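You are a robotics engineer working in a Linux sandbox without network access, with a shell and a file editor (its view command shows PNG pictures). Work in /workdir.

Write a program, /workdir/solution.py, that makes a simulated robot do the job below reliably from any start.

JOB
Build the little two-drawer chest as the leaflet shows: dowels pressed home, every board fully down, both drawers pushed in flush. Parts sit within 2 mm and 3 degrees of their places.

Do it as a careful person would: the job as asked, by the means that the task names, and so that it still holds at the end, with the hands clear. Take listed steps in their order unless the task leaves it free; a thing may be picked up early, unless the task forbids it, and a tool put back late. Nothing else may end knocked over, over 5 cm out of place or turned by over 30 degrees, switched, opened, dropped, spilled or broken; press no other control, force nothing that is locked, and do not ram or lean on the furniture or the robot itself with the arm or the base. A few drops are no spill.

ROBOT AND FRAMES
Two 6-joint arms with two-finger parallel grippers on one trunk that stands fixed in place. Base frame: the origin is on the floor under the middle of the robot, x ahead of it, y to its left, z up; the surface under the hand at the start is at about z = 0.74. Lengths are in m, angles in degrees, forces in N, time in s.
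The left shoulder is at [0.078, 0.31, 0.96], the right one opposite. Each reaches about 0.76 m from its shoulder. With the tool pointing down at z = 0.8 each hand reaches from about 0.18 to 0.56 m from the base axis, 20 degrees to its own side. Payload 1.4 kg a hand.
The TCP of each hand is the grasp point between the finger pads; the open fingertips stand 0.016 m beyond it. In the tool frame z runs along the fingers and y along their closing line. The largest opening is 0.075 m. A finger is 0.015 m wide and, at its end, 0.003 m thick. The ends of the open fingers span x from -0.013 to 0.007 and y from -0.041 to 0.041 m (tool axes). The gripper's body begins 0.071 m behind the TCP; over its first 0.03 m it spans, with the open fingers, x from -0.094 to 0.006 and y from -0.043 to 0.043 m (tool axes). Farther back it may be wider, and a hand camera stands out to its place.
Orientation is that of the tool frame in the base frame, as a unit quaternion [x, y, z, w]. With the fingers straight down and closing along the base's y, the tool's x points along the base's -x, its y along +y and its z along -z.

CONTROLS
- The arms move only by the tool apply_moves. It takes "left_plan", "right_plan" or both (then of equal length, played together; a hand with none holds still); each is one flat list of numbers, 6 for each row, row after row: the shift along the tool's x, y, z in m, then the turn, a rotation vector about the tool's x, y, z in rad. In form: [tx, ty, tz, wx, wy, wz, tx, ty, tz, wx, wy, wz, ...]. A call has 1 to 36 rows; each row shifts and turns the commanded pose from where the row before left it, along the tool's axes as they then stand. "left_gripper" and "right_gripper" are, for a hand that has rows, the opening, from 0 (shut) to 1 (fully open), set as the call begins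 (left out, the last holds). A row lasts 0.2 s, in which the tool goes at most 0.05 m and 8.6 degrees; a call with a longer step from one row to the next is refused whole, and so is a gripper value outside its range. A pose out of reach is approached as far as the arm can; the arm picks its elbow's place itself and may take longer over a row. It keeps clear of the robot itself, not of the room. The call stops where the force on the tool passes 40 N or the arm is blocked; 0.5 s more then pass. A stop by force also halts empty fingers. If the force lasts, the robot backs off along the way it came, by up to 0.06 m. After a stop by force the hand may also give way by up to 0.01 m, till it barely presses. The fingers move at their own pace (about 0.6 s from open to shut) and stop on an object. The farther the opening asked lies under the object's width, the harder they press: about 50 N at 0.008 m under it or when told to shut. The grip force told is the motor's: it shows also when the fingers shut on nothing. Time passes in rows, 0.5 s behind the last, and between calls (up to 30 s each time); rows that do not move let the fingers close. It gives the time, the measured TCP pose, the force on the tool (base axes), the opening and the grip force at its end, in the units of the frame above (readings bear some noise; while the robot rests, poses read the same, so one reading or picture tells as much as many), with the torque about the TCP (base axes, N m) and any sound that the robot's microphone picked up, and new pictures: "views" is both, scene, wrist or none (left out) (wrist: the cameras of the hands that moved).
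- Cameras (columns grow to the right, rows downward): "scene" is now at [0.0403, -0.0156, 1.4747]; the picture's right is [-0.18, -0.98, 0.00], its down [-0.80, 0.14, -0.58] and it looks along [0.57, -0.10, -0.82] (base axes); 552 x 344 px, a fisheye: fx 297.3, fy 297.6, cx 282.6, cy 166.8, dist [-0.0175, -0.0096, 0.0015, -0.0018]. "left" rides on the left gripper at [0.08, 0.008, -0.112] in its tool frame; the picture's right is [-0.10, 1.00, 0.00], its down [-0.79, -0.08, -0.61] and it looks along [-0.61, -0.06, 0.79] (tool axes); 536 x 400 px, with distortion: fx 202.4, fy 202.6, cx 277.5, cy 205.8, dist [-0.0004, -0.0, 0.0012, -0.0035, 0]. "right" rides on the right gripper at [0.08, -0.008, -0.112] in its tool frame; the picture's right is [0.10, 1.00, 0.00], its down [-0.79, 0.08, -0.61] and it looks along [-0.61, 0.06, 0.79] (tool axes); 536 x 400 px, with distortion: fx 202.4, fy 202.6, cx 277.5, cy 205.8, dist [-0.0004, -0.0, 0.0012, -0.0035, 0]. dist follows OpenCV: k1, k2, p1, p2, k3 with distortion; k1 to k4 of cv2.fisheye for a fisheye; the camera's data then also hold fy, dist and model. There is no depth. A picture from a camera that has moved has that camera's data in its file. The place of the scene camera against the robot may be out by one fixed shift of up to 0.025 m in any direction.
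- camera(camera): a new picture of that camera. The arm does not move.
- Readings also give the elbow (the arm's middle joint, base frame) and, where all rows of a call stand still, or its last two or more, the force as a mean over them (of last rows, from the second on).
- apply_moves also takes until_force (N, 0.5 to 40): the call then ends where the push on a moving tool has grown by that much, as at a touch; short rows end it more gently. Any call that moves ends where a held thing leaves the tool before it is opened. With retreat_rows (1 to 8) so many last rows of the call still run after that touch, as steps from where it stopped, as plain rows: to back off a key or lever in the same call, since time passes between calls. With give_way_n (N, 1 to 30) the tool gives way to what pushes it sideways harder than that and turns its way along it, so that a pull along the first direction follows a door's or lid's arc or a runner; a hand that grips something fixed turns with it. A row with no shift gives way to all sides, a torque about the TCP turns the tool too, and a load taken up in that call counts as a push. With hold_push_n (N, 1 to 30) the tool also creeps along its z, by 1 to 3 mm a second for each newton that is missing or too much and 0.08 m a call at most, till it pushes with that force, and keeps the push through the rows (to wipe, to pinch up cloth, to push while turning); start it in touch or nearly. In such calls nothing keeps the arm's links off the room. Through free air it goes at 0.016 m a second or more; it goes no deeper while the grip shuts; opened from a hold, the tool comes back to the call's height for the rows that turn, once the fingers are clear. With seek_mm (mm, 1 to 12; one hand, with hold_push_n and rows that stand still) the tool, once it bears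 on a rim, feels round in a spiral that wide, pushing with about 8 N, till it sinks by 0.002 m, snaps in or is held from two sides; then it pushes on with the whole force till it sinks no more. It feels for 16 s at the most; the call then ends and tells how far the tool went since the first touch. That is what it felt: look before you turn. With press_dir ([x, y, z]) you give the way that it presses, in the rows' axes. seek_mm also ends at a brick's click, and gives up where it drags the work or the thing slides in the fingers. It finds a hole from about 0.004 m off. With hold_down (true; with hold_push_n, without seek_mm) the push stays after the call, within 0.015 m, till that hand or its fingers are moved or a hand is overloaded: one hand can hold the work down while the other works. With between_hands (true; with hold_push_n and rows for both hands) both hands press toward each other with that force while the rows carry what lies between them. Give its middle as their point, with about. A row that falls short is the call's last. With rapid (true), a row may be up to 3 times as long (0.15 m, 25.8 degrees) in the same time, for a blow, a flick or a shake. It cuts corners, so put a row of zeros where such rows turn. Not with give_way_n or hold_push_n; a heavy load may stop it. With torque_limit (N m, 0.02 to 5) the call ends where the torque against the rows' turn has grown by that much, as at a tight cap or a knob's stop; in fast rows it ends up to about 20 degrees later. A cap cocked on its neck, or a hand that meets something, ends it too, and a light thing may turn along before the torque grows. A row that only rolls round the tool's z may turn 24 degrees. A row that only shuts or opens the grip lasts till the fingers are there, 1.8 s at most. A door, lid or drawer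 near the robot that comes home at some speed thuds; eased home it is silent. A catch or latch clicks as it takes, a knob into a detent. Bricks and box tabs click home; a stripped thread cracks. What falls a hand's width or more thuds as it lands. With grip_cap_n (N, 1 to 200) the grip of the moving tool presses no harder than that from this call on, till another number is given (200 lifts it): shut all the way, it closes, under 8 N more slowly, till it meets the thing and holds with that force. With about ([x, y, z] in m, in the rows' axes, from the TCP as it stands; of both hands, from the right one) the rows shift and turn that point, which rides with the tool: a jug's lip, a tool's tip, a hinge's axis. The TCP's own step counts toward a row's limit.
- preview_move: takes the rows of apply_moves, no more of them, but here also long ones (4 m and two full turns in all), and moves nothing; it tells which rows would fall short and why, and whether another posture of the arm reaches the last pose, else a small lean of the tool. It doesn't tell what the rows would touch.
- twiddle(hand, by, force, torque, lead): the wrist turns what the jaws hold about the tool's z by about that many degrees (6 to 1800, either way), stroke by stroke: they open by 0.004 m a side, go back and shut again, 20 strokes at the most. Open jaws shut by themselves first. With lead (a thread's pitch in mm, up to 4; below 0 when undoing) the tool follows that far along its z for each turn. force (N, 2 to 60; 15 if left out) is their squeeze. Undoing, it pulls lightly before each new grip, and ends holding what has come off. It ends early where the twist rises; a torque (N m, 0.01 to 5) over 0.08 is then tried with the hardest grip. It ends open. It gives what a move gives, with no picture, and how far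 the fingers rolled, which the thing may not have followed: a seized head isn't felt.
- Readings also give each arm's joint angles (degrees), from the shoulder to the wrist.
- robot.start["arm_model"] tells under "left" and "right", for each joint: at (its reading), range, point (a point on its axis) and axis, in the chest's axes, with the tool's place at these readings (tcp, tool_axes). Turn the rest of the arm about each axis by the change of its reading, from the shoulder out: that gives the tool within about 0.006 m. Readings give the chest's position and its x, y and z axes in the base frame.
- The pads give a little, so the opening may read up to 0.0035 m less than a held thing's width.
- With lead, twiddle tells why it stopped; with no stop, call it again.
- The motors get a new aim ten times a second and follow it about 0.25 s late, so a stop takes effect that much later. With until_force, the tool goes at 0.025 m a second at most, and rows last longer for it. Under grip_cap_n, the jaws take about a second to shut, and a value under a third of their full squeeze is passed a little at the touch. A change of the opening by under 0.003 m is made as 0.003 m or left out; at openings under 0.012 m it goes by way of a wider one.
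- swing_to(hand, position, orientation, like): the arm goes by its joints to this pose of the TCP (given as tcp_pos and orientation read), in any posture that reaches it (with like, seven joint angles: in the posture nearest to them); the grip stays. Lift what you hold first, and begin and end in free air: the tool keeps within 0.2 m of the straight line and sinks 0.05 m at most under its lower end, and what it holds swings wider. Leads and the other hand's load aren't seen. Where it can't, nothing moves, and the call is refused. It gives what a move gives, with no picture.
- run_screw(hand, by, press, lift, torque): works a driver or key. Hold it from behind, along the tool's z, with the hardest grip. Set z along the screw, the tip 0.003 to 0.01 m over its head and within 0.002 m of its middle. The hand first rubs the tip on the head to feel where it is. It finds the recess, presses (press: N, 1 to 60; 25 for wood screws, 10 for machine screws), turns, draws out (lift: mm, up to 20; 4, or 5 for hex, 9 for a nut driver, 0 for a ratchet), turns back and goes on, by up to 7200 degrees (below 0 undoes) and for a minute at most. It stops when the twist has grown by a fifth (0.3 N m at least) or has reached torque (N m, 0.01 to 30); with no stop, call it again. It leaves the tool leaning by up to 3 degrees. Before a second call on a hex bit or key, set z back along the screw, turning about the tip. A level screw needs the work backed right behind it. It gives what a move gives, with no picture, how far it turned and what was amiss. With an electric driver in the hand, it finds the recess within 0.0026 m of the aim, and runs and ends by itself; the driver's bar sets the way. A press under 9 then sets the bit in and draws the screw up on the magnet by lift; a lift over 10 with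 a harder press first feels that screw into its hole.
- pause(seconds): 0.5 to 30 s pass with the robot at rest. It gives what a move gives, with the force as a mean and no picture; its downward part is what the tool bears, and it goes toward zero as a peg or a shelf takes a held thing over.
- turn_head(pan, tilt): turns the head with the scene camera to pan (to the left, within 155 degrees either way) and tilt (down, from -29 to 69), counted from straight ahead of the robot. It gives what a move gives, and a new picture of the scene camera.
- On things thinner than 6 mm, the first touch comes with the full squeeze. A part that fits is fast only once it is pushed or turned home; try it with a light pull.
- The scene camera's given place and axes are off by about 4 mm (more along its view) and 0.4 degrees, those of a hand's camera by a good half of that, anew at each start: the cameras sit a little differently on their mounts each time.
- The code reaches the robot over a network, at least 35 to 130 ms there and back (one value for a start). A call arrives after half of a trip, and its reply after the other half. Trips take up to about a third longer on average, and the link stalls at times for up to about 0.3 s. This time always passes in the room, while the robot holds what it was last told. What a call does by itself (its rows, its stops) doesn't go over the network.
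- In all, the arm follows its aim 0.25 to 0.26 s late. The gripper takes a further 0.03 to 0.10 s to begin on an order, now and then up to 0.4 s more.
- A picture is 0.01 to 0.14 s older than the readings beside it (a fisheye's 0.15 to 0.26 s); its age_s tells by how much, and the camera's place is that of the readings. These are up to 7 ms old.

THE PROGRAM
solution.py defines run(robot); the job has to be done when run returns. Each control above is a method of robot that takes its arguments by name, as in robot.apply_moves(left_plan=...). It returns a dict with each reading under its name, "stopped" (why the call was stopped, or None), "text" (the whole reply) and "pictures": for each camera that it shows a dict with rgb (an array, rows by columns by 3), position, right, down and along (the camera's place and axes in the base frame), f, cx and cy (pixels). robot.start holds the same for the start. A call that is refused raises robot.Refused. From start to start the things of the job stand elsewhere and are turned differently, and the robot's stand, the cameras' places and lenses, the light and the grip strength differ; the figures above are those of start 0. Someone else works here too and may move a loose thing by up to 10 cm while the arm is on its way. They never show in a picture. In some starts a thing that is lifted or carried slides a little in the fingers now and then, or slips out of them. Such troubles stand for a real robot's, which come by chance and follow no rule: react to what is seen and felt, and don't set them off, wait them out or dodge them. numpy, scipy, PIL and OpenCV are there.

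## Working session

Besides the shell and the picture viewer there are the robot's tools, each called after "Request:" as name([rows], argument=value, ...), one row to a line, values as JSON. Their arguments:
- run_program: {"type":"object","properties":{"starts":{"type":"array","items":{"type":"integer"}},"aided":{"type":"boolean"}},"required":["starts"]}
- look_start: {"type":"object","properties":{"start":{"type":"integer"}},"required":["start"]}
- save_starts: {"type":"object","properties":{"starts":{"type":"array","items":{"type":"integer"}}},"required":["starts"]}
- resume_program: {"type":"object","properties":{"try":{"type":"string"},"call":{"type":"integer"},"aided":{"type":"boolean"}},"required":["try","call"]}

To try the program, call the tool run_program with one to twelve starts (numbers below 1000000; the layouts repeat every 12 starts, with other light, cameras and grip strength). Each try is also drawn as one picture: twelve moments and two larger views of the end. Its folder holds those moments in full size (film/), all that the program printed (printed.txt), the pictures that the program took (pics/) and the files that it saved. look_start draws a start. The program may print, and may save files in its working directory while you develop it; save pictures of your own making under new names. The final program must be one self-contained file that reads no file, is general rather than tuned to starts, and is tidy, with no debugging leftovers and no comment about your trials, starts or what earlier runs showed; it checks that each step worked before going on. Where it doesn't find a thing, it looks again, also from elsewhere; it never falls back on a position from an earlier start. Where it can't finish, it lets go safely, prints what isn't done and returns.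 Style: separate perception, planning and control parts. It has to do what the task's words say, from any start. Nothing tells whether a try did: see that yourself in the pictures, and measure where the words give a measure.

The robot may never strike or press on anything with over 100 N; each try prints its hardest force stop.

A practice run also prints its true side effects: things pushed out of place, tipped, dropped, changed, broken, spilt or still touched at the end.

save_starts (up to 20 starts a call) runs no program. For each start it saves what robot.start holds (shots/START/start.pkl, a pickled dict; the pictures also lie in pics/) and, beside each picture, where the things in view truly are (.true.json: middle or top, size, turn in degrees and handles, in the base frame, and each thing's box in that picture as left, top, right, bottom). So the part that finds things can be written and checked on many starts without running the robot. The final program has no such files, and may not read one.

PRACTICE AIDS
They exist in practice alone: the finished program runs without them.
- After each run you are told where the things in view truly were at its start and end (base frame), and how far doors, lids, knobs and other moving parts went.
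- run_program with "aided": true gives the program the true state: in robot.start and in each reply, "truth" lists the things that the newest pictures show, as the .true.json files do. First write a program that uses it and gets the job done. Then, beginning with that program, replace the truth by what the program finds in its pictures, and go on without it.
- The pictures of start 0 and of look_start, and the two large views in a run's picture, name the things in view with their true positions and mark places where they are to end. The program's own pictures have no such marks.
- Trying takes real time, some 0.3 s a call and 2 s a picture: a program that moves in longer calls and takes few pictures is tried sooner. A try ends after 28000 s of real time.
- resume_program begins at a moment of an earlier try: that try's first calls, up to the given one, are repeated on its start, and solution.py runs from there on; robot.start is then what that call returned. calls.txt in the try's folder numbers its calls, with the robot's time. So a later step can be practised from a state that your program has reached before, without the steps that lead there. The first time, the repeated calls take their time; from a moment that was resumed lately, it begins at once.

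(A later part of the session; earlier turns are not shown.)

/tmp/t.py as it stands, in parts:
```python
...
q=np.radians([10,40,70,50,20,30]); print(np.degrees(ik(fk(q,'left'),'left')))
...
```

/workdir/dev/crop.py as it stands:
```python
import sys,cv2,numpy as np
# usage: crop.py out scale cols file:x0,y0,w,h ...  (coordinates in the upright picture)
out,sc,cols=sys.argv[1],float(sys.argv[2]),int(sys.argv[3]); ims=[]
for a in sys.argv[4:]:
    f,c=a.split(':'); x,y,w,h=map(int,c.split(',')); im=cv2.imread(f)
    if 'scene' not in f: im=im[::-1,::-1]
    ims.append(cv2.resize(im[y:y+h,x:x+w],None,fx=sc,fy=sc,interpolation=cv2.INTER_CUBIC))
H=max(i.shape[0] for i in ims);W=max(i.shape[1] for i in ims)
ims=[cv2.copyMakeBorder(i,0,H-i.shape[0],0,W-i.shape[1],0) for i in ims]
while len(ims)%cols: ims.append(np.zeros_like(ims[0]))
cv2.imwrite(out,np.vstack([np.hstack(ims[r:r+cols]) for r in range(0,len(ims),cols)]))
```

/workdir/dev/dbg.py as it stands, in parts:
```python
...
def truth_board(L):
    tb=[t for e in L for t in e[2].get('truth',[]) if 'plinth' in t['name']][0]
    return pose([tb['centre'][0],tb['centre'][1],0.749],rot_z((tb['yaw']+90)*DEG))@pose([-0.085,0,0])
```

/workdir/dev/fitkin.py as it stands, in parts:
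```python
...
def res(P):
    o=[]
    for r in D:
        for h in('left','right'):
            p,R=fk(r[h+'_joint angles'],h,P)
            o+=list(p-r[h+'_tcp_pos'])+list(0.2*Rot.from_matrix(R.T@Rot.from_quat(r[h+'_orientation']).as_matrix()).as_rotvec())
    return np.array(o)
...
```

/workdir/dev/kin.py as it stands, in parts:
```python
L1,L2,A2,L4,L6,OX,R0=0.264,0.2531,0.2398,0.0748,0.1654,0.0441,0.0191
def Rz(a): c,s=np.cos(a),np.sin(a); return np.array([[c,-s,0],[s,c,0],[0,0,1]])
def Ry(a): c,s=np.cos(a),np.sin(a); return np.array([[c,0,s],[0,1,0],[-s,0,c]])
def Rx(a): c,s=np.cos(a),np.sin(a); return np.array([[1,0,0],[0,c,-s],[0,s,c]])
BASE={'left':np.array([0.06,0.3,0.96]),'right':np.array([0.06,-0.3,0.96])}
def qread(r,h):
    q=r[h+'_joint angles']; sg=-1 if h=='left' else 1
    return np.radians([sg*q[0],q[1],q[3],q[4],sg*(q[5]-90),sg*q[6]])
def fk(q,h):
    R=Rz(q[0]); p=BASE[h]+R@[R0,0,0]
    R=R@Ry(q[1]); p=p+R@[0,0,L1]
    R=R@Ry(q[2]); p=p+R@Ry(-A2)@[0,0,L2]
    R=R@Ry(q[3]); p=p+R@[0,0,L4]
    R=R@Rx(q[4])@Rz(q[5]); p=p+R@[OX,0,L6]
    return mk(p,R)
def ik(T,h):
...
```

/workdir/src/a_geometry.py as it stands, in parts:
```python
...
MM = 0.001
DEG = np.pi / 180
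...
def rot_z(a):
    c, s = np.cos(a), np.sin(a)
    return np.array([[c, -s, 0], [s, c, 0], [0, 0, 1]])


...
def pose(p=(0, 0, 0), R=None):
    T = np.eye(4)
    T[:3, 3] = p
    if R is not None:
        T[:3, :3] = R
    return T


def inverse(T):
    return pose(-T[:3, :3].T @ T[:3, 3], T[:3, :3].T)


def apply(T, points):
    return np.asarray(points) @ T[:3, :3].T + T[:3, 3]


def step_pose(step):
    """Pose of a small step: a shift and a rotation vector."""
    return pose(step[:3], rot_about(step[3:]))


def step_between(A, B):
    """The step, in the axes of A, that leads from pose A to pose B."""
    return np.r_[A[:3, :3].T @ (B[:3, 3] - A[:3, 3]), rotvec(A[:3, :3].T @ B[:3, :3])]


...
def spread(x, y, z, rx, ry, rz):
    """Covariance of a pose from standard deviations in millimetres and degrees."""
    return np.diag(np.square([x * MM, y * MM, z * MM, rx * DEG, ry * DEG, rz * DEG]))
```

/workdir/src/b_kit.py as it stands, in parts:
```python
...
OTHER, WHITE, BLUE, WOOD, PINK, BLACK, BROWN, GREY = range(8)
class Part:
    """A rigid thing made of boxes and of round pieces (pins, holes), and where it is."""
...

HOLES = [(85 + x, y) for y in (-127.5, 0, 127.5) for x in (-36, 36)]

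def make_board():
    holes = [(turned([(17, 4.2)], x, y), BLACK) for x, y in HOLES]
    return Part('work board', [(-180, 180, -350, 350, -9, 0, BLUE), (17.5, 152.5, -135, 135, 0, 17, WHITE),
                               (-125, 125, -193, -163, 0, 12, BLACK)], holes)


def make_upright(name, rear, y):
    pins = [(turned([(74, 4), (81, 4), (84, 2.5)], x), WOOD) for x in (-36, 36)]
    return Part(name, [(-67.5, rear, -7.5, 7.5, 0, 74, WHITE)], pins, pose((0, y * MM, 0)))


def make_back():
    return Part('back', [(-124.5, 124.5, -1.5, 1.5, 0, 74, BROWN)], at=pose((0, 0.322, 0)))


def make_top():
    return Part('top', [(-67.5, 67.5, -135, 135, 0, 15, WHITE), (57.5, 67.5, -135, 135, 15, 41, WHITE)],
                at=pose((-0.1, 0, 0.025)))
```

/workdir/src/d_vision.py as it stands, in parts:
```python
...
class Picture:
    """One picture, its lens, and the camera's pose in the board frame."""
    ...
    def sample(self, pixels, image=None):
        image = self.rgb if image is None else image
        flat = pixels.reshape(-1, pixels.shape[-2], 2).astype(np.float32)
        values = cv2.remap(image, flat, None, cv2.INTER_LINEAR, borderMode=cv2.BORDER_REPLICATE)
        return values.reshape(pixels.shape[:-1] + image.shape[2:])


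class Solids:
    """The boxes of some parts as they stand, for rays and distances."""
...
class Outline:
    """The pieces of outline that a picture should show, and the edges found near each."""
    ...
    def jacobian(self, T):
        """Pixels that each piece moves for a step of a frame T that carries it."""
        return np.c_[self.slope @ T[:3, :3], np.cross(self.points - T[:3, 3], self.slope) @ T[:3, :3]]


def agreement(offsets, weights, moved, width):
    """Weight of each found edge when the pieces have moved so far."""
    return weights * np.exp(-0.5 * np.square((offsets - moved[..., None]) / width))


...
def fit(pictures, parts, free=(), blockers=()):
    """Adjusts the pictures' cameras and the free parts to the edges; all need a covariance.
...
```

View /tmp/a.png

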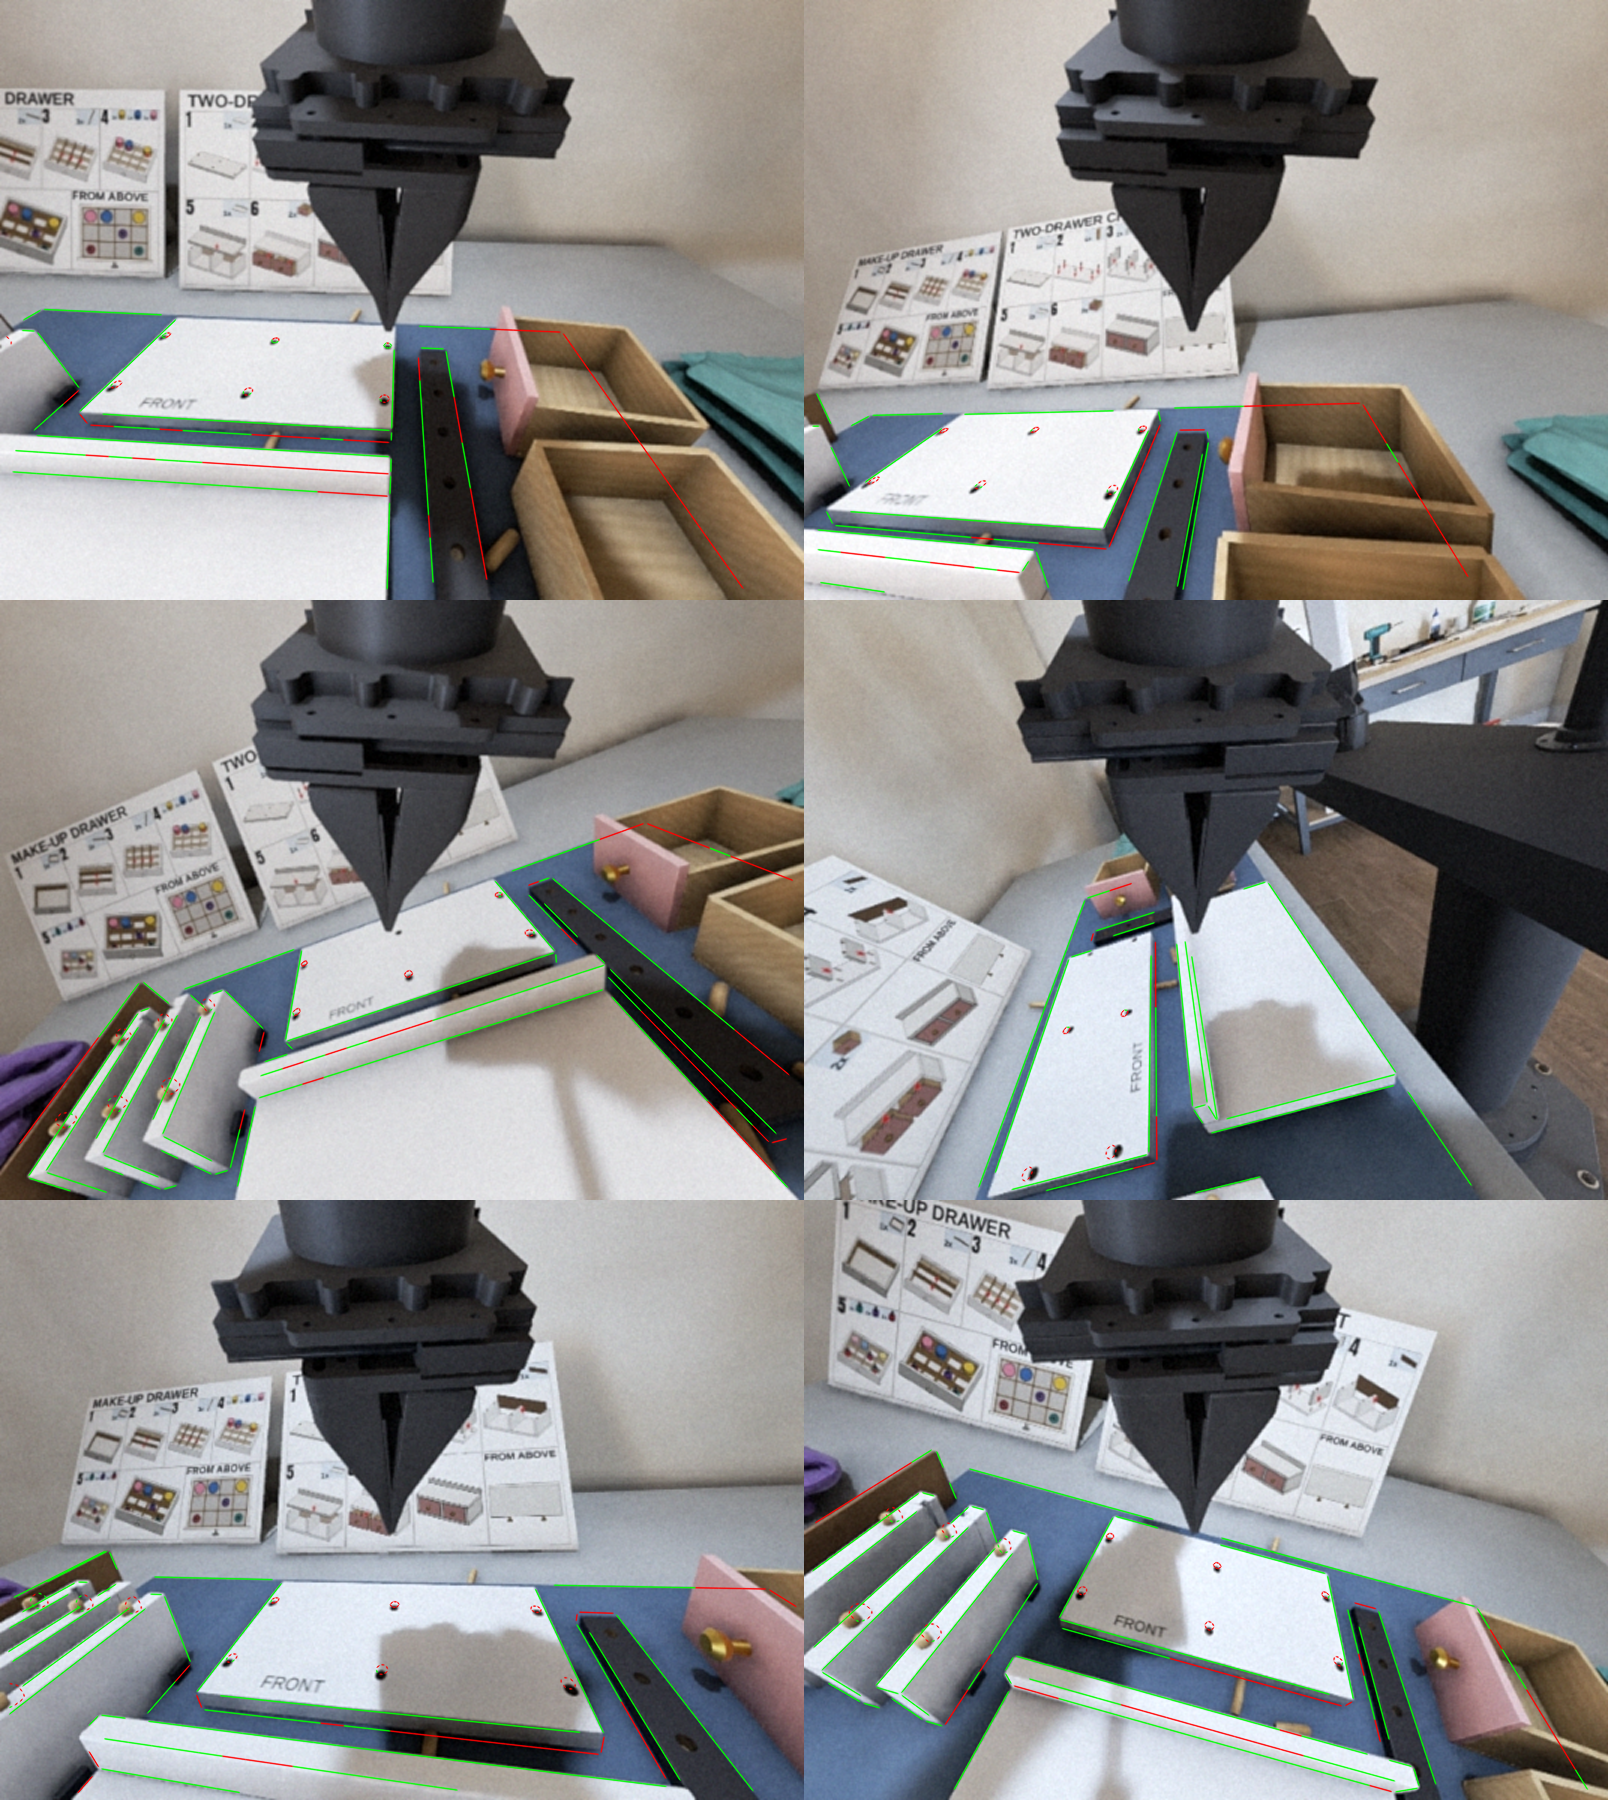

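```bash
cd /workdir; sed -i 's/for x in (-36, 36)\]/for x in (-40, 32)]/' src/b_kit.py; cat > dev/geo.py <<'E'
def measure(pics,parts,blockers_of,fixed,iters=3,shape_prior=2.0,show=True,skip=()):
    """adjust box faces and round offsets to many pictures"""
    keys=[]
    for pi,p in enumerate(parts):
        if p.name in skip: continue
        for b in range(len(p.boxes)):
            for ax in range(3):
                for e in (0,1): keys.append((pi,'b',b,ax,e))
        for r in range(len(p.rounds)):
            for ax in range(3): keys.append((pi,'r',r,ax,0))
    nk=len(keys)+2
    for it in range(iters):
        H=np.zeros((nk,nk)); g=np.zeros(nk); res=[]
        for pic in pics:
            pic.cov=spread(2,2,2,.7,.7,.7); fit([pic],parts,blockers=blockers_of(pic))
            o=Outline(pic,parts,Solids(parts+blockers_of(pic)),4)
            if len(o.owner)<10: continue
            sup=agreement(o.offsets,o.weights,np.zeros(len(o.owner)),2.0 if it<2 else 0.9); ch=sup.argmax(1); rows=np.arange(len(ch))
            w=sup[rows,ch]/(sup.sum(1)+0.12)/o.noise**2; d=o.offsets[rows,ch]; res.append(d[w>2])
            Jc=-o.jacobian(pic.pose); Jg=np.zeros((len(d),nk))
            loc={pi:apply(inverse(p.pose),o.points) for pi,p in enumerate(parts)}
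            for k,(pi,kind,b,ax,e) in enumerate(keys):
                p=parts[pi]; x=loc[pi]
                if kind=='b':
                    lo,hi,_=p.boxes[b]; m=np.all((x>lo-1e-6)&(x<hi+1e-6),1)&(abs(x[:,ax]-(lo,hi)[e][ax])<1e-6)&(o.noise!=0.5)
                else:
                    pts=p.rounds[b][0]; m=np.all((x>pts.min(0)-1e-5)&(x<pts.max(0)+1e-5),1)&(o.noise==0.5)
                Jg[:,k]=(m&(o.owner==pi))*(o.slope@p.pose[:3,ax])*MM
            mid=o.pixels.mean(1); br=pic.sample(np.stack([mid+o.normal*(d[:,None]-1.5),mid+o.normal*(d[:,None]+1.5)],1)).mean(2)
            Jg[:,-2]=(br[:,0]-br[:,1])/(br.sum(1)+10); Jg[:,-1]=(o.noise==0.5)*(o.sides[:,0]==BLACK)
            A=Jc.T@(Jc*w[:,None])+np.linalg.inv(spread(5,5,5,2,2,2)); C=Jc.T@(Jg*w[:,None]); K=np.linalg.solve(A,C)
            H+=Jg.T@(Jg*w[:,None])-C.T@K; g+=Jg.T@(w*d)-K.T@(Jc.T@(w*d))
        P=np.array([1e6 if (parts[k[0]].name,)+k[1:] in fixed else 1/shape_prior**2 for k in keys]+[1,1])
        cov=np.linalg.inv(H+np.diag(P)); x=cov@g; sd=np.sqrt(np.diag(cov))
        for k,(pi,kind,b,ax,e) in enumerate(keys):
            if kind=='b': parts[pi].boxes[b][e][ax]+=x[k]*MM
            else: parts[pi].rounds[b][0][:,ax]+=x[k]*MM
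        print('iter',it,'rms',np.concatenate(res).std().round(3),'bias',x[-2:].round(2))
    S={k:s for k,s in zip(keys,sd)}
    for pi,p in enumerate(parts):
        if p.name in skip: continue
        for b,(lo,hi,c) in enumerate(p.boxes): print(p.name,'box',' '.join('%.1f%s'%((lo,hi)[e][ax]*1e3,'?' if S[pi,'b',b,ax,e]>0.3 else '') for ax in range(3) for e in(0,1)))
        if p.rounds: print(p.name,'rounds',[tuple(float(v) for v in np.r_[pts.mean(0)[:2]*1e3,pts[:,2].max()*1e3].round(1)) for pts,c in p.rounds])
E
cat > dev/t2.py <<'E'
for f in ('src/a_geometry.py','src/b_kit.py','src/d_vision.py','dev/dbg.py','dev/geo.py'): exec(open(f).read())
table=Part('table',[(-220,400,-900,900,-60,-9,GREY)],edges=False)
def blk(pic):
    g=Part('g',[(-94,7,-45,45,-180,-66,BLACK),(-60,8,-24,24,-66,-35,BLACK),(-35,8,-15,15,-35,-10,BLACK),(-15,8,-8,8,-10,17,BLACK)],at=pic.pose@pic.tool,edges=False); g.hand=pic.hand
    return [table,g]+pic.dr
for st in (1,3,15):
    L=pickle.load(open(f'runs/009_start{st}/log.pkl','rb')); B=truth_board(L)
    dr=[Part('d',[(-62,62,-75,75,-37,37,OTHER)],at=inverse(B)@pose(t['centre'],rot_z(t['yaw']*DEG)),edges=False) for t in {tuple(t['centre']):t for e in L for t in e[2].get('truth',[]) if 'drawer' in t['name']}.values()]
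    parts=[make_board(),make_upright('partition',54.5,185),make_upright('right',67.5,232),make_upright('left',67.5,279),make_back(),make_top()]
    pics=[]
    for n,k,r in L[1:]:
        for h,d in r.get('pictures',{}).items():
            if h=='scene': continue
            pic=Picture(d,h); pic.tool=inverse(pic.given)@pose(r[h+'_tcp_pos'],Rotation.from_quat(r[h+'_orientation']).as_matrix()); pic.dr=dr
            pic.pose=inverse(B)@pic.given; pic.cov=spread(10,10,10,3,3,3); q=fit([pic],parts,blockers=blk(pic))['work board']
            if q[1]>0.6*q[0]: pics.append(pic)
    print(st,len(pics))
    measure(pics,parts,blk,{('work board','b',1,0,0),('work board','b',1,0,1),('work board','b',1,1,0),('work board','b',1,1,1),('work board','b',1,2,1)},iters=5)
E
OMP_NUM_THREADS=1 python3 dev/t2.py | grep -v "iter [0-3]"
```

```text
1 44
iter 4 rms 0.338 bias [ 0.4  -0.01]
work board box -180.1 179.9 -350.0? 350.5 -9.0? -0.4
work board box 17.5 152.5 -135.0 135.0 3.3 17.0
work board box -123.4 120.0 -193.7 -163.5 0.5 11.6
work board rounds [(42.9, -127.8, 17.3), (114.9, -127.8, 17.3), (42.9, -0.1, 17.2), (115.0, -0.1, 17.2), (43.1, 127.7, 17.1), (115.2, 127.7, 17.1)]
partition box -67.8 54.2 -6.8 8.0 1.6 75.0
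partition rounds [(-42.2, 0.7, 85.3), (30.1, 0.5, 85.1)]
right box -67.7 67.6 -6.7 8.1 0.9? 75.1
right rounds [(-42.2, 0.8, 85.3), (30.1, 0.8, 85.1)]
left box -67.8 67.5 -6.5 8.3 1.9? 75.3
left rounds [(-42.4, 0.9, 85.3), (29.9, 0.9, 85.3)]
back box -125.0 125.3 0.6 2.2 -1.3 73.3
top box -68.0 67.2 -135.2 135.2 0.8 15.1
top box 55.5 67.0 -134.8 134.9 16.6 40.5
3 44
iter 4 rms 0.292 bias [0.14 0.03]
work board box -180.6 180.4 -351.4? 351.6? -5.2? -0.8
work board box 17.5 152.5 -135.0 135.0 3.0 17.0
work board box -125.3 120.3 -193.9 -163.3 1.1 11.5
work board rounds [(42.9, -127.8, 17.3), (115.0, -127.8, 17.3), (42.8, -0.0, 17.3), (115.1, -0.1, 17.3), (42.9, 127.8, 17.3), (115.2, 127.7, 17.1)]
partition box -67.8 54.1 -6.8 7.9 1.7 75.1
partition rounds [(-42.4, 0.6, 85.5), (30.0, 0.6, 85.1)]
right box -67.7 67.5 -6.8 8.1 0.6 75.1
right rounds [(-42.3, 0.8, 85.2), (29.8, 0.6, 85.2)]
left box -67.8 67.5 -6.5 8.3 1.1 75.2
left rounds [(-42.4, 0.9, 85.2), (29.8, 0.9, 85.2)]
back box -125.0 125.2 0.4 3.0 -0.4 73.2
top box -67.8 67.1 -135.0 135.3 0.8 15.1
top box 55.4 67.0 -134.8 134.9 16.4 40.3
15 43
iter 4 rms 0.305 bias [0.18 0.03]
work board box -180.4 180.3 -351.4? 351.4? -8.7? -0.8
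work board box 17.5 152.5 -135.0 135.0 3.2 17.0
work board box -125.5 120.2 -193.9 -163.3 1.0 11.5
work board rounds [(42.9, -127.8, 17.3), (115.0, -127.8, 17.3), (42.9, -0.1, 17.3), (115.0, -0.1, 17.3), (42.9, 127.7, 17.3), (115.1, 127.7, 17.1)]
partition box -67.7 54.1 -7.0 7.8 1.9 75.0
partition rounds [(-42.4, 0.4, 85.4), (29.9, 0.4, 85.2)]
right box -67.7 67.6 -6.9 7.9 0.8 75.1
right rounds [(-42.3, 0.7, 85.1), (29.8, 0.4, 85.3)]
left box -67.6 67.7 -6.5 8.1 0.6 75.1
left rounds [(-42.5, 0.6, 85.3), (29.8, 0.8, 85.2)]
back box -125.0 124.7 -0.3 2.8 -0.1 73.1
top box -67.7 67.2 -135.1 135.2 0.8 15.1
top box 55.4 67.1 -134.9 134.8 16.5 40.3
```

```bash
cd /workdir; python3 - <<'E'
s=open('src/b_kit.py').read()
s=s.replace('(-40, 32)','(-42, 30)').replace('(-180, 180, -350, 350, -9, 0, BLUE), (17.5, 152.5, -135, 135, 0, 17, WHITE)','(-180, 180, -350.3, 350.3, -8, -0.7, BLUE), (17.6, 152.4, -134.8, 134.8, 2.5, 16.8, WHITE)')
s=s.replace('(-125, 125, -193, -163, 0, 12, BLACK)','(-125, 120, -193.3, -163, 0.5, 11.3, BLACK)').replace('(74, 4), (81, 4), (84, 2.5)','(75, 4), (82.5, 4), (84.7, 2.5)').replace('(-67.5, rear, -7.5, 7.5, 0, 74, WHITE)','(-67.5, rear, -7.4, 7.4, 0.5, 74.7, WHITE)')
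s=s.replace('-1.5, 1.5, 0, 74, BROWN','-1.4, 1.4, -0.3, 73.2, BROWN').replace('(-67.5, 67.5, -135, 135, 0, 15, WHITE), (57.5, 67.5, -135, 135, 15, 41, WHITE)','(-67.4, 67.4, -134.8, 134.8, 0.3, 14.8, WHITE), (55.6, 67.4, -134.8, 134.8, 14.8, 40, WHITE)')
open('src/b_kit.py','w').write(s)
E
cat > dev/t3.py <<'E'
for f in ('src/a_geometry.py','src/b_kit.py','src/d_vision.py','dev/dbg.py','dev/geo.py'): exec(open(f).read())
exec(open('dev/t2.py').read().split('\n',1)[1].split('for st in')[0])
out={}
for st in (1,3,15):
    L=pickle.load(open(f'runs/009_start{st}/log.pkl','rb')); B=truth_board(L)
    dr=[Part('d',[(-62,62,-75,75,-37,37,OTHER)],at=inverse(B)@pose(t['centre'],rot_z(t['yaw']*DEG)),edges=False) for t in {tuple(t['centre']):t for e in L for t in e[2].get('truth',[]) if 'drawer' in t['name']}.values()]
    parts=[make_board(),make_upright('partition',54.2,185),make_upright('right',67.5,232),make_upright('left',67.5,279),make_back(),make_top()]
    V=[]
    for i,(n,k,r) in enumerate(L):
        for h,d in r.get('pictures',{}).items():
            if h=='scene' or i==0: continue
            pic=Picture(d,h); pic.tool=inverse(pic.given)@pose(r[h+'_tcp_pos'],Rotation.from_quat(r[h+'_orientation']).as_matrix()); pic.dr=dr
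            pic.pose=inverse(B)@pic.given; pic.cov=spread(10,10,10,3,3,3); q=fit([pic],parts,blockers=blk(pic))['work board']
            V.append(dict(h=h,T=pic.pose,cov=pic.cov,given=pic.given,tool=pic.tool,q=q,prev=L[i-1][2][h+'_joint angles'],now=r[h+'_joint angles']))
    print(st,[round(v['q'][1]/v['q'][0],2) for v in V][:22],np.median([np.sqrt(np.diag(v['cov'])) for v in V],0)*[1e3,1e3,1e3,57,57,57])
    out[st]=(B,V)
pickle.dump(out,open('/tmp/t3.pkl','wb'))
E
OMP_NUM_THREADS=1 python3 dev/t3.py
cat > dev/t4.py <<'E'
for f in ('src/a_geometry.py','dev/dbg.py'): exec(open(f).read())
mk=pose; Rot=Rotation; exec(open('dev/kin.py').read())
from scipy.optimize import least_squares
data=pickle.load(open('/tmp/t3.pkl','rb'))
def feats(q):
    a1=q[1];a2=q[1]+q[2]-A2;a3=q[1]+q[2]+q[3]
    s1,s2,s3=np.sin([a1,a2,a3]); return s1,s2,s3*(0.075+0.09*np.cos(q[4]))/0.165,np.cos(a3)*np.sin(q[4])
for st,(B,V0) in data.items():
  for h in('left','right'):
    V=[v for v in V0 if v['h']==h and v['q'][1]>0.6*v['q'][0]]
    Ms=[inverse(v['tool']) for v in V]; M=pose(np.mean([m[:3,3] for m in Ms],0),Rot.from_matrix([m[:3,:3] for m in Ms]).mean().as_matrix())
    for v in V:
        v['q6']=ik(v['given']@inverse(M),h); v['f']=feats(v['q6']); v['W']=np.linalg.cholesky(np.linalg.inv(v['cov']+spread(.2,.2,.2,.05,.05,.05))).T
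        v['dir']=np.sign(qread({h+'_joint angles':v['now']},h)-qread({h+'_joint angles':v['prev']},h))
    qm=np.mean([v['q6'] for v in V],0)
    def err(a,mode):
        out=[]
        for v in V:
            s1,s2,t4,t5=v['f']; dq=a[:6].copy()
            if 'g' in mode: dq+=[0,a[13]*s1+a[14]*(s2+0.4*t4),a[15]*s2+a[16]*t4,a[17]*t4,a[18]*t5,0]
            if 'b' in mode: dq+=a[19:25]*v['dir']
            if 'k' in mode: dq+=a[28:34]*(v['q6']-qm)
            if 'q' in mode: dq+=a[34:40]*(v['q6']-qm)**2
            T=inverse(B@pose([0,0,0],Rz(a[12])))@pose(a[25:28]*('p' in mode))@fk(v['q6']+dq,h)@M@step_pose(a[6:12])
            out.append(step_between(v['T'],T))
        return np.array(out)
    def res(a,mode): return np.r_[np.concatenate([v['W']@e for v,e in zip(V,err(a,mode))]),a[:6]/0.06,a[6:9]/0.003,a[9:12]/0.006,a[12]/0.005,a[13:25]/0.05,a[25:28]/0.005,a[28:]/0.03]
    for mode in ('','g','gb','gbk','gbkq','gbkqp'):
        s=least_squares(res,np.zeros(40),args=(mode,),loss='soft_l1'); a=s.x; e=err(a,mode)
        print(st,h,mode,'cost %.0f mm %.2f deg %.2f'%(s.cost,np.sqrt((e[:,:3]**2).sum(1).mean())*1e3,np.sqrt((e[:,3:]**2).sum(1).mean())/DEG),end=' | ')
    print('\n   off',np.degrees(a[:6]).round(1),'cam',(a[6:9]*1e3).round(1),np.degrees(a[9:13]).round(2),'g',np.degrees(a[13:19]).round(1),'bl',np.degrees(a[19:25]).round(2),(a[25:28]*1e3).round(1),'k%',(a[28:34]*100).round(1),(a[34:]*100).round(1))
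E
OMP_NUM_THREADS=1 python3 dev/t4.py
```

```text
1 [0.9, 0.89, 0.85, 0.86, 0.99, 0.88, 0.91, 0.97, 0.92, 0.96, 0.93, 0.86, 1.0, 0.89, 0.75, 0.92, 0.98, 0.86, 0.9, 0.95, 1.0, 0.95] [0.269  0.2422 0.151  0.051  0.0416 0.0348]
3 [0.92, 1.0, 0.83, 0.94, 1.0, 0.97, 0.95, 0.98, 0.95, 0.97, 0.86, 1.0, 0.85, 1.0, 0.9, 0.99, 0.96, 0.84, 0.86, 1.0, 0.89, 0.98] [0.2126 0.2043 0.1314 0.0426 0.0337 0.0265]
15 [0.8, 0.97, 0.83, 0.9, 1.0, 0.94, 0.91, 0.97, 0.89, 0.88, 0.85, 0.94, 0.76, 1.0, 0.86, 0.92, 0.95, 0.74, 0.83, 0.99, 0.87, 0.97] [0.212  0.2052 0.132  0.0439 0.0338 0.0269]
1 left  cost 480 mm 4.30 deg 0.33 | 1 left g cost 391 mm 3.52 deg 0.33 | 1 left gb cost 370 mm 3.59 deg 0.26 | 1 left gbk cost 310 mm 2.64 deg 0.43 | 1 left gbkq cost 302 mm 2.53 deg 0.47 | 1 left gbkqp cost 99 mm 1.12 deg 0.19 | 
   off [-0.5 -1.4  0.8 -2.8 -1.8  2. ] cam [ 1.1  2.9 -1.5] [ 0.01  0.11  0.07 -0.13] g [-0.8  1.4 -0.6 -0.5 -0.4 -0.1] bl [-0.03 -0.05  0.01 -0.07 -0.12 -0.09] [-13.5  -3.   -2. ] k% [ 0.2  0.9 -0.9 -1.2 -0.5 -0.1] [-0.1 -1.6  1.  -1.  -0.4 -0. ]
1 right  cost 325 mm 2.52 deg 0.31 | 1 right g cost 274 mm 2.15 deg 0.28 | 1 right gb cost 207 mm 1.85 deg 0.26 | 1 right gbk cost 189 mm 1.73 deg 0.27 | 1 right gbkq cost 177 mm 1.70 deg 0.26 | 1 right gbkqp cost 132 mm 1.43 deg 0.21 | 
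   off [ 0.3 -0.3 -0.4  3.4  1.3  0.1] cam [ 1.7  0.  -1.1] [-0.33 -0.07 -0.11 -0.07] g [ 0.2  0.1 -0.1  0.4 -0.2  0.1] bl [-0.03 -0.11 -0.02 -0.04 -0.14 -0.09] [ 9.2  1.3 -5.4] k% [ 0.2  0.2 -0.3 -0.5  0.1 -0.1] [-0.7 -0.3  0.4 -0.1 -1.2 -0.1]
3 left  cost 420 mm 2.95 deg 0.31 | 3 left g cost 368 mm 2.39 deg 0.37 | 3 left gb cost 326 mm 2.33 deg 0.32 | 3 left gbk cost 307 mm 1.89 deg 0.43 | 3 left gbkq cost 300 mm 1.82 deg 0.45 | 3 left gbkqp cost 143 mm 1.13 deg 0.19 | 
   off [ 0.2  1.1 -0.6  3.1 -1.  -0.6] cam [-0.   1.6 -1.1] [-0.18  0.1   0.07 -0.01] g [-2.4  0.2  0.6  0.1 -0.3  2.4] bl [-0.06 -0.05  0.03 -0.06 -0.09 -0.15] [ 9.9 -3.5 -3.7] k% [ 0.4  3.6 -0.6 -0.8  3.4 -0.1] [ 0.2 -1.5  0.4 -0.7  0.3  0. ]
3 right  cost 310 mm 1.81 deg 0.43 | 3 right g cost 292 mm 1.77 deg 0.40 | 3 right gb cost 245 mm 1.59 deg 0.33 | 3 right gbk cost 233 mm 1.62 deg 0.34 | 3 right gbkq cost 200 mm 1.56 deg 0.33 | 3 right gbkqp cost 187 mm 1.46 deg 0.30 | 
   off [ 0.6 -3.1  4.2  1.4  2.7  5.8] cam [-0.9  2.7  1.6] [-0.24  0.03  0.09 -0.08] g [ 0.3  2.  -3.9 -1.   0.3 -1.6] bl [-0.01 -0.15 -0.   -0.04 -0.09 -0.2 ] [ 4.5 -0.3 -9. ] k% [-0.4  0.9 -0.  -0.9 -2.4  0.2] [ 4.4  0.5 -0.4 -1.3  0.3  0. ]
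15 left  cost 438 mm 3.01 deg 0.34 | 15 left g cost 367 mm 2.35 deg 0.40 | 15 left gb cost 322 mm 2.15 deg 0.38 | 15 left gbk cost 302 mm 1.82 deg 0.45 | 15 left gbkq cost 295 mm 1.83 deg 0.47 | 15 left gbkqp cost 147 mm 0.97 deg 0.22 | 
   off [ 0.1  1.5 -1.2  3.1 -1.1 -0.7] cam [-0.1 -0.4 -0.8] [-0.1   0.04  0.02 -0.  ] g [-1.8 -0.4  1.1  0.4 -0.4  1.1] bl [-0.09 -0.07 -0.   -0.06 -0.1  -0.15] [ 9.8 -3.  -3.2] k% [ 0.5  2.7 -0.4 -0.6  1.3 -0.2] [ 1.5 -1.3  0.2 -0.   0.3  0. ]
15 right  cost 291 mm 1.81 deg 0.41 | 15 right g cost 278 mm 1.79 deg 0.38 | 15 right gb cost 235 mm 1.60 deg 0.31 | 15 right gbk cost 220 mm 1.65 deg 0.32 | 15 right gbkq cost 193 mm 1.57 deg 0.31 | 15 right gbkqp cost 183 mm 1.49 deg 0.29 | 
   off [ 0.6 -3.6  3.1  1.1  2.7  6. ] cam [-0.9 -1.5  0.6] [-0.37  0.04  0.11 -0.07] g [ 0.8  2.3 -2.7 -1.3  0.5 -0.9] bl [-0.02 -0.14 -0.01 -0.06 -0.06 -0.18] [ 3.7 -0.1 -7.8] k% [-0.2  0.2  0.2 -0.7 -1.5  0.2] [ 4.5  0.6 -0.1 -0.9  0.4  0. ]
```

```bash
cd /workdir; cat > dev/t5.py <<'E'
exec(open('dev/t4.py').read().split('for st,(B,V0)')[0])
def chain(q,h,E):
    T=pose(BASE[h])@step_pose(E[0])@pose([0,0,0],Rz(q[0]))@pose([R0,0,0])
    T=T@step_pose(E[1])@pose([0,0,0],Ry(q[1]))@pose([0,0,L1])
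    T=T@step_pose(E[2])@pose([0,0,0],Ry(q[2]))@pose(Ry(-A2)@[0,0,L2])
    T=T@step_pose(E[3])@pose([0,0,0],Ry(q[3]))@pose([0,0,L4])
    T=T@step_pose(E[4])@pose([0,0,0],Rx(q[4]))@step_pose(E[5])@pose([0,0,0],Rz(q[5]))@pose([OX,0,L6])
    return T@step_pose(E[6])
for st,(B,V0) in data.items():
  for h in('left','right'):
    V=[v for v in V0 if v['h']==h and v['q'][1]>0.6*v['q'][0]]
    Ms=[inverse(v['tool']) for v in V]; M=pose(np.mean([m[:3,3] for m in Ms],0),Rot.from_matrix([m[:3,:3] for m in Ms]).mean().as_matrix())
    for v in V:
        v['q6']=ik(v['given']@inverse(M),h); v['f']=feats(v['q6']); v['W']=np.linalg.cholesky(np.linalg.inv(v['cov']+spread(.2,.2,.2,.05,.05,.05))).T
        v['dir']=np.sign(qread({h+'_joint angles':v['now']},h)-qread({h+'_joint angles':v['prev']},h))
    if st==1:
        for v in V[:11]:
            A=v['given']@inverse(M); T=B@v['T']@inverse(M); print(np.degrees(v['q6']).round(0),((T[:3,3]-A[:3,3])*1e3).round(1),(np.degrees(ik(T,h)-v['q6'])).round(1),v['q'])
    def err(a):
        out=[]; E=a[:42].reshape(7,6)
        for v in V:
            s1,s2,t4,t5=v['f']; dq=a[42:48]*v['dir']+[0,a[48]*s1+a[49]*(s2+0.4*t4),a[50]*s2+a[51]*t4,a[52]*t4,a[53]*t5,0]
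            out.append(step_between(v['T'],inverse(B)@chain(v['q6']+dq,h,E)@M))
        return np.array(out)
    sd=np.r_[np.tile([.005,.005,.005,.03,.03,.03],7),[.005]*6,[.02]*6]
    s=least_squares(lambda a:np.r_[np.concatenate([v['W']@e for v,e in zip(V,err(a))]),a/sd],np.zeros(54),loss='soft_l1'); e=err(s.x)
    print(st,h,'cost %.0f mm %.2f deg %.2f'%(s.cost,np.sqrt((e[:,:3]**2).sum(1).mean())*1e3,np.sqrt((e[:,3:]**2).sum(1).mean())/DEG))
    if st==1: print((s.x[:42].reshape(7,6)*[1e3,1e3,1e3,57.3,57.3,57.3]).round(1),(s.x[42:]/DEG).round(2))
E
OMP_NUM_THREADS=1 python3 dev/t5.py
```

```text
[-22.  28.  95.  36. -18. -29.] [-2.5 -4.3  7.9] [-1.6 -2.8  3.2 -3.3 -2.3  0.9] (71, 71)
[ 8. 20. 90. 42. 21. -0.] [-1.7  4.1  5.1] [-0.4 -3.3  3.7 -3.7 -2.1  1.7] (93, 89)
[-23.  22.  92.  34. -23. -11.] [-4.4 -5.4 10.5] [-1.8 -2.8  2.9 -2.8 -2.4  0.9] (109, 108)
[-10.  46.  72.  25.  13.  47.] [-2.3 -3.2 11.4] [-1.2 -3.7  5.7 -5.3 -2.8  1.2] (113, 112)
[-10.  31.  70.  68.  32.  40.] [ 1.8 -0.8  1.3] [-1.1 -3.6  4.8 -5.2 -2.5  1. ] (90, 90)
[ -9.   9. 102.  54.  21.  79.] [ 0.4 -3.9  7.4] [-1.7 -3.3  2.9 -3.5 -2.4  0.4] (87, 82)
[-15.  42.  56.  73.  -9. -26.] [-0.7 -2.1  4.3] [-1.1 -4.1  6.  -5.2 -2.   1.1] (124, 122)
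[-15.  56.  50.  47.  17.  18.] [-1.4 -3.5  6.1] [-1.2 -4.9  8.3 -6.8 -2.6  1.3] (99, 97)
[ 5. 51. 64. 35. 25. 56.] [-1.2  1.   8.3] [-0.6 -4.1  6.6 -5.8 -2.3  1.4] (78, 77)
[-17.  39.  73.  37. -26.  19.] [-4.3 -6.3 10.4] [-1.6 -3.2  4.6 -4.2 -2.5  1. ] (140, 140)
[-45.  41.  60.  40.  -1. -65.] [-5.2 -7.4  4.5] [-1.9 -2.2  3.8 -4.4 -3.4  1.2] (77, 60)
1 left cost 75 mm 0.89 deg 0.13
[[-14.9  -3.1   0.8   0.1  -0.7  -0.2]
 [  2.6  -0.2   0.9  -0.1   0.3  -0.2]
 [  0.9  -0.2  -0.7   0.   -0.2   0.1]
 [  2.3  -0.2  -0.8  -0.   -1.5  -0. ]
 [ -0.1  -0.2   0.5  -0.8  -1.4  -0. ]
 [ -0.1  -0.2  -1.3  -0.8  -0.2   1.1]
 [ -1.6   1.8  -1.3  -0.1   0.1   0.8]] [-0.03 -0.06 -0.   -0.07 -0.13 -0.09  0.2   0.05 -0.07 -0.26  0.56  0.54]
[ 18.  21.  88.  42. -27. -44.] [-2.8 -3.9 -5.5] [ 0.   1.4 -1.8  3.1  1.1 -0.1] (61, 55)
[33. 43. 58. 58. 10. 35.] [-0.9 -4.6 -3.2] [ 0.1  2.4 -3.9  4.   1.3 -0.2] (103, 92)
[ 38.  10. 106.  26.  -1. -91.] [ 1.1 -8.9 -9.7] [-0.8  1.3 -0.8  2.4  0.3 -0.7] (95, 81)
[ 43.  37.  77.  49.  -1. -84.] [ 1.  -8.5 -4.1] [-0.5  1.2 -1.4  2.6  0.8 -0.8] (108, 93)
[45. 54. 44. 59. 15. 61.] [ 1.4 -7.3 -5.9] [-0.2  3.2 -5.4  4.8  1.4 -0.5] (117, 116)
[ 27.  50.  48.  59. -28. -90.] [-2.2 -5.4 -9.5] [-0.1  2.8 -4.1  4.4  0.9 -0.2] (108, 95)
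[24. 38. 61. 73. -2. 52.] [-0.8 -2.4 -2.4] [ 0.3  2.8 -4.4  4.2  1.5 -0.2] (141, 129)
[ 19.  17. 104.  15.  -2.  18.] [-1.4 -1.5 -9. ] [ 0.4  1.7 -1.7  2.6  1.4  0. ] (103, 100)
[ 26.  27.  80.  47. -14. -12.] [-0.3 -5.7 -4.1] [-0.2  1.8 -2.4  3.3  1.2 -0.2] (84, 77)
[ 44.  44.  72.  30.  -1. -96.] [ 1.4 -8.6 -9.8] [-0.6  1.4 -1.7  3.1  0.3 -0.7] (109, 105)
[14. 44. 46. 75. -8. 44.] [-2.9 -0.2 -6.4] [ 0.6  2.  -2.6  2.7  1.6  0.1] (116, 108)
1 right cost 118 mm 1.43 deg 0.20
[[10.  -0.2 -2.2  0.1 -0.6  0.1]
 [ 1.6  0.3 -2.3  0.1  0.4  0.1]
 [ 0.3  0.3 -0.5 -0.1  0.2  0.1]
 [-1.2  0.3 -3.3 -0.   1.5 -0. ]
 [ 0.1  0.3 -0.2  0.5  1.5 -0.3]
 [ 0.1  0.4 -0.   0.5 -0.   0.2]
 [ 0.3  1.5 -0.1  0.2 -0.4  0.1]] [-0.03 -0.1  -0.01 -0.04 -0.12 -0.1   0.4  -0.16 -0.52  1.18 -0.6   0.42]
3 left cost 111 mm 0.97 deg 0.16
3 right cost 123 mm 1.18 deg 0.23
15 left cost 108 mm 0.84 deg 0.17
15 right cost 117 mm 1.10 deg 0.22
```

```bash
cd /workdir
python3 dev/crop.py /tmp/a.png 5 2 runs/005_start0/pics/002_right.png:170,130,180,110 runs/009_start3/pics/004_right.png:180,130,180,110 runs/007_start0/pics/005_left.png:170,200,180,110 runs/007_start0/pics/010_left.png:170,200,180,110
```

```text
[ WARN:0@0.019] global loadsave.cpp:275 findDecoder imread_('runs/009_start3/pics/004_right.png'): can't open/read file: check file path/integrity
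Traceback (most recent call last):
  File "/workdir/dev/crop.py", line 6, in <module>
    if 'scene' not in f: im=im[::-1,::-1]
                            ~~^^^^^^^^^^^
TypeError: 'NoneType' object is not subscriptable
```

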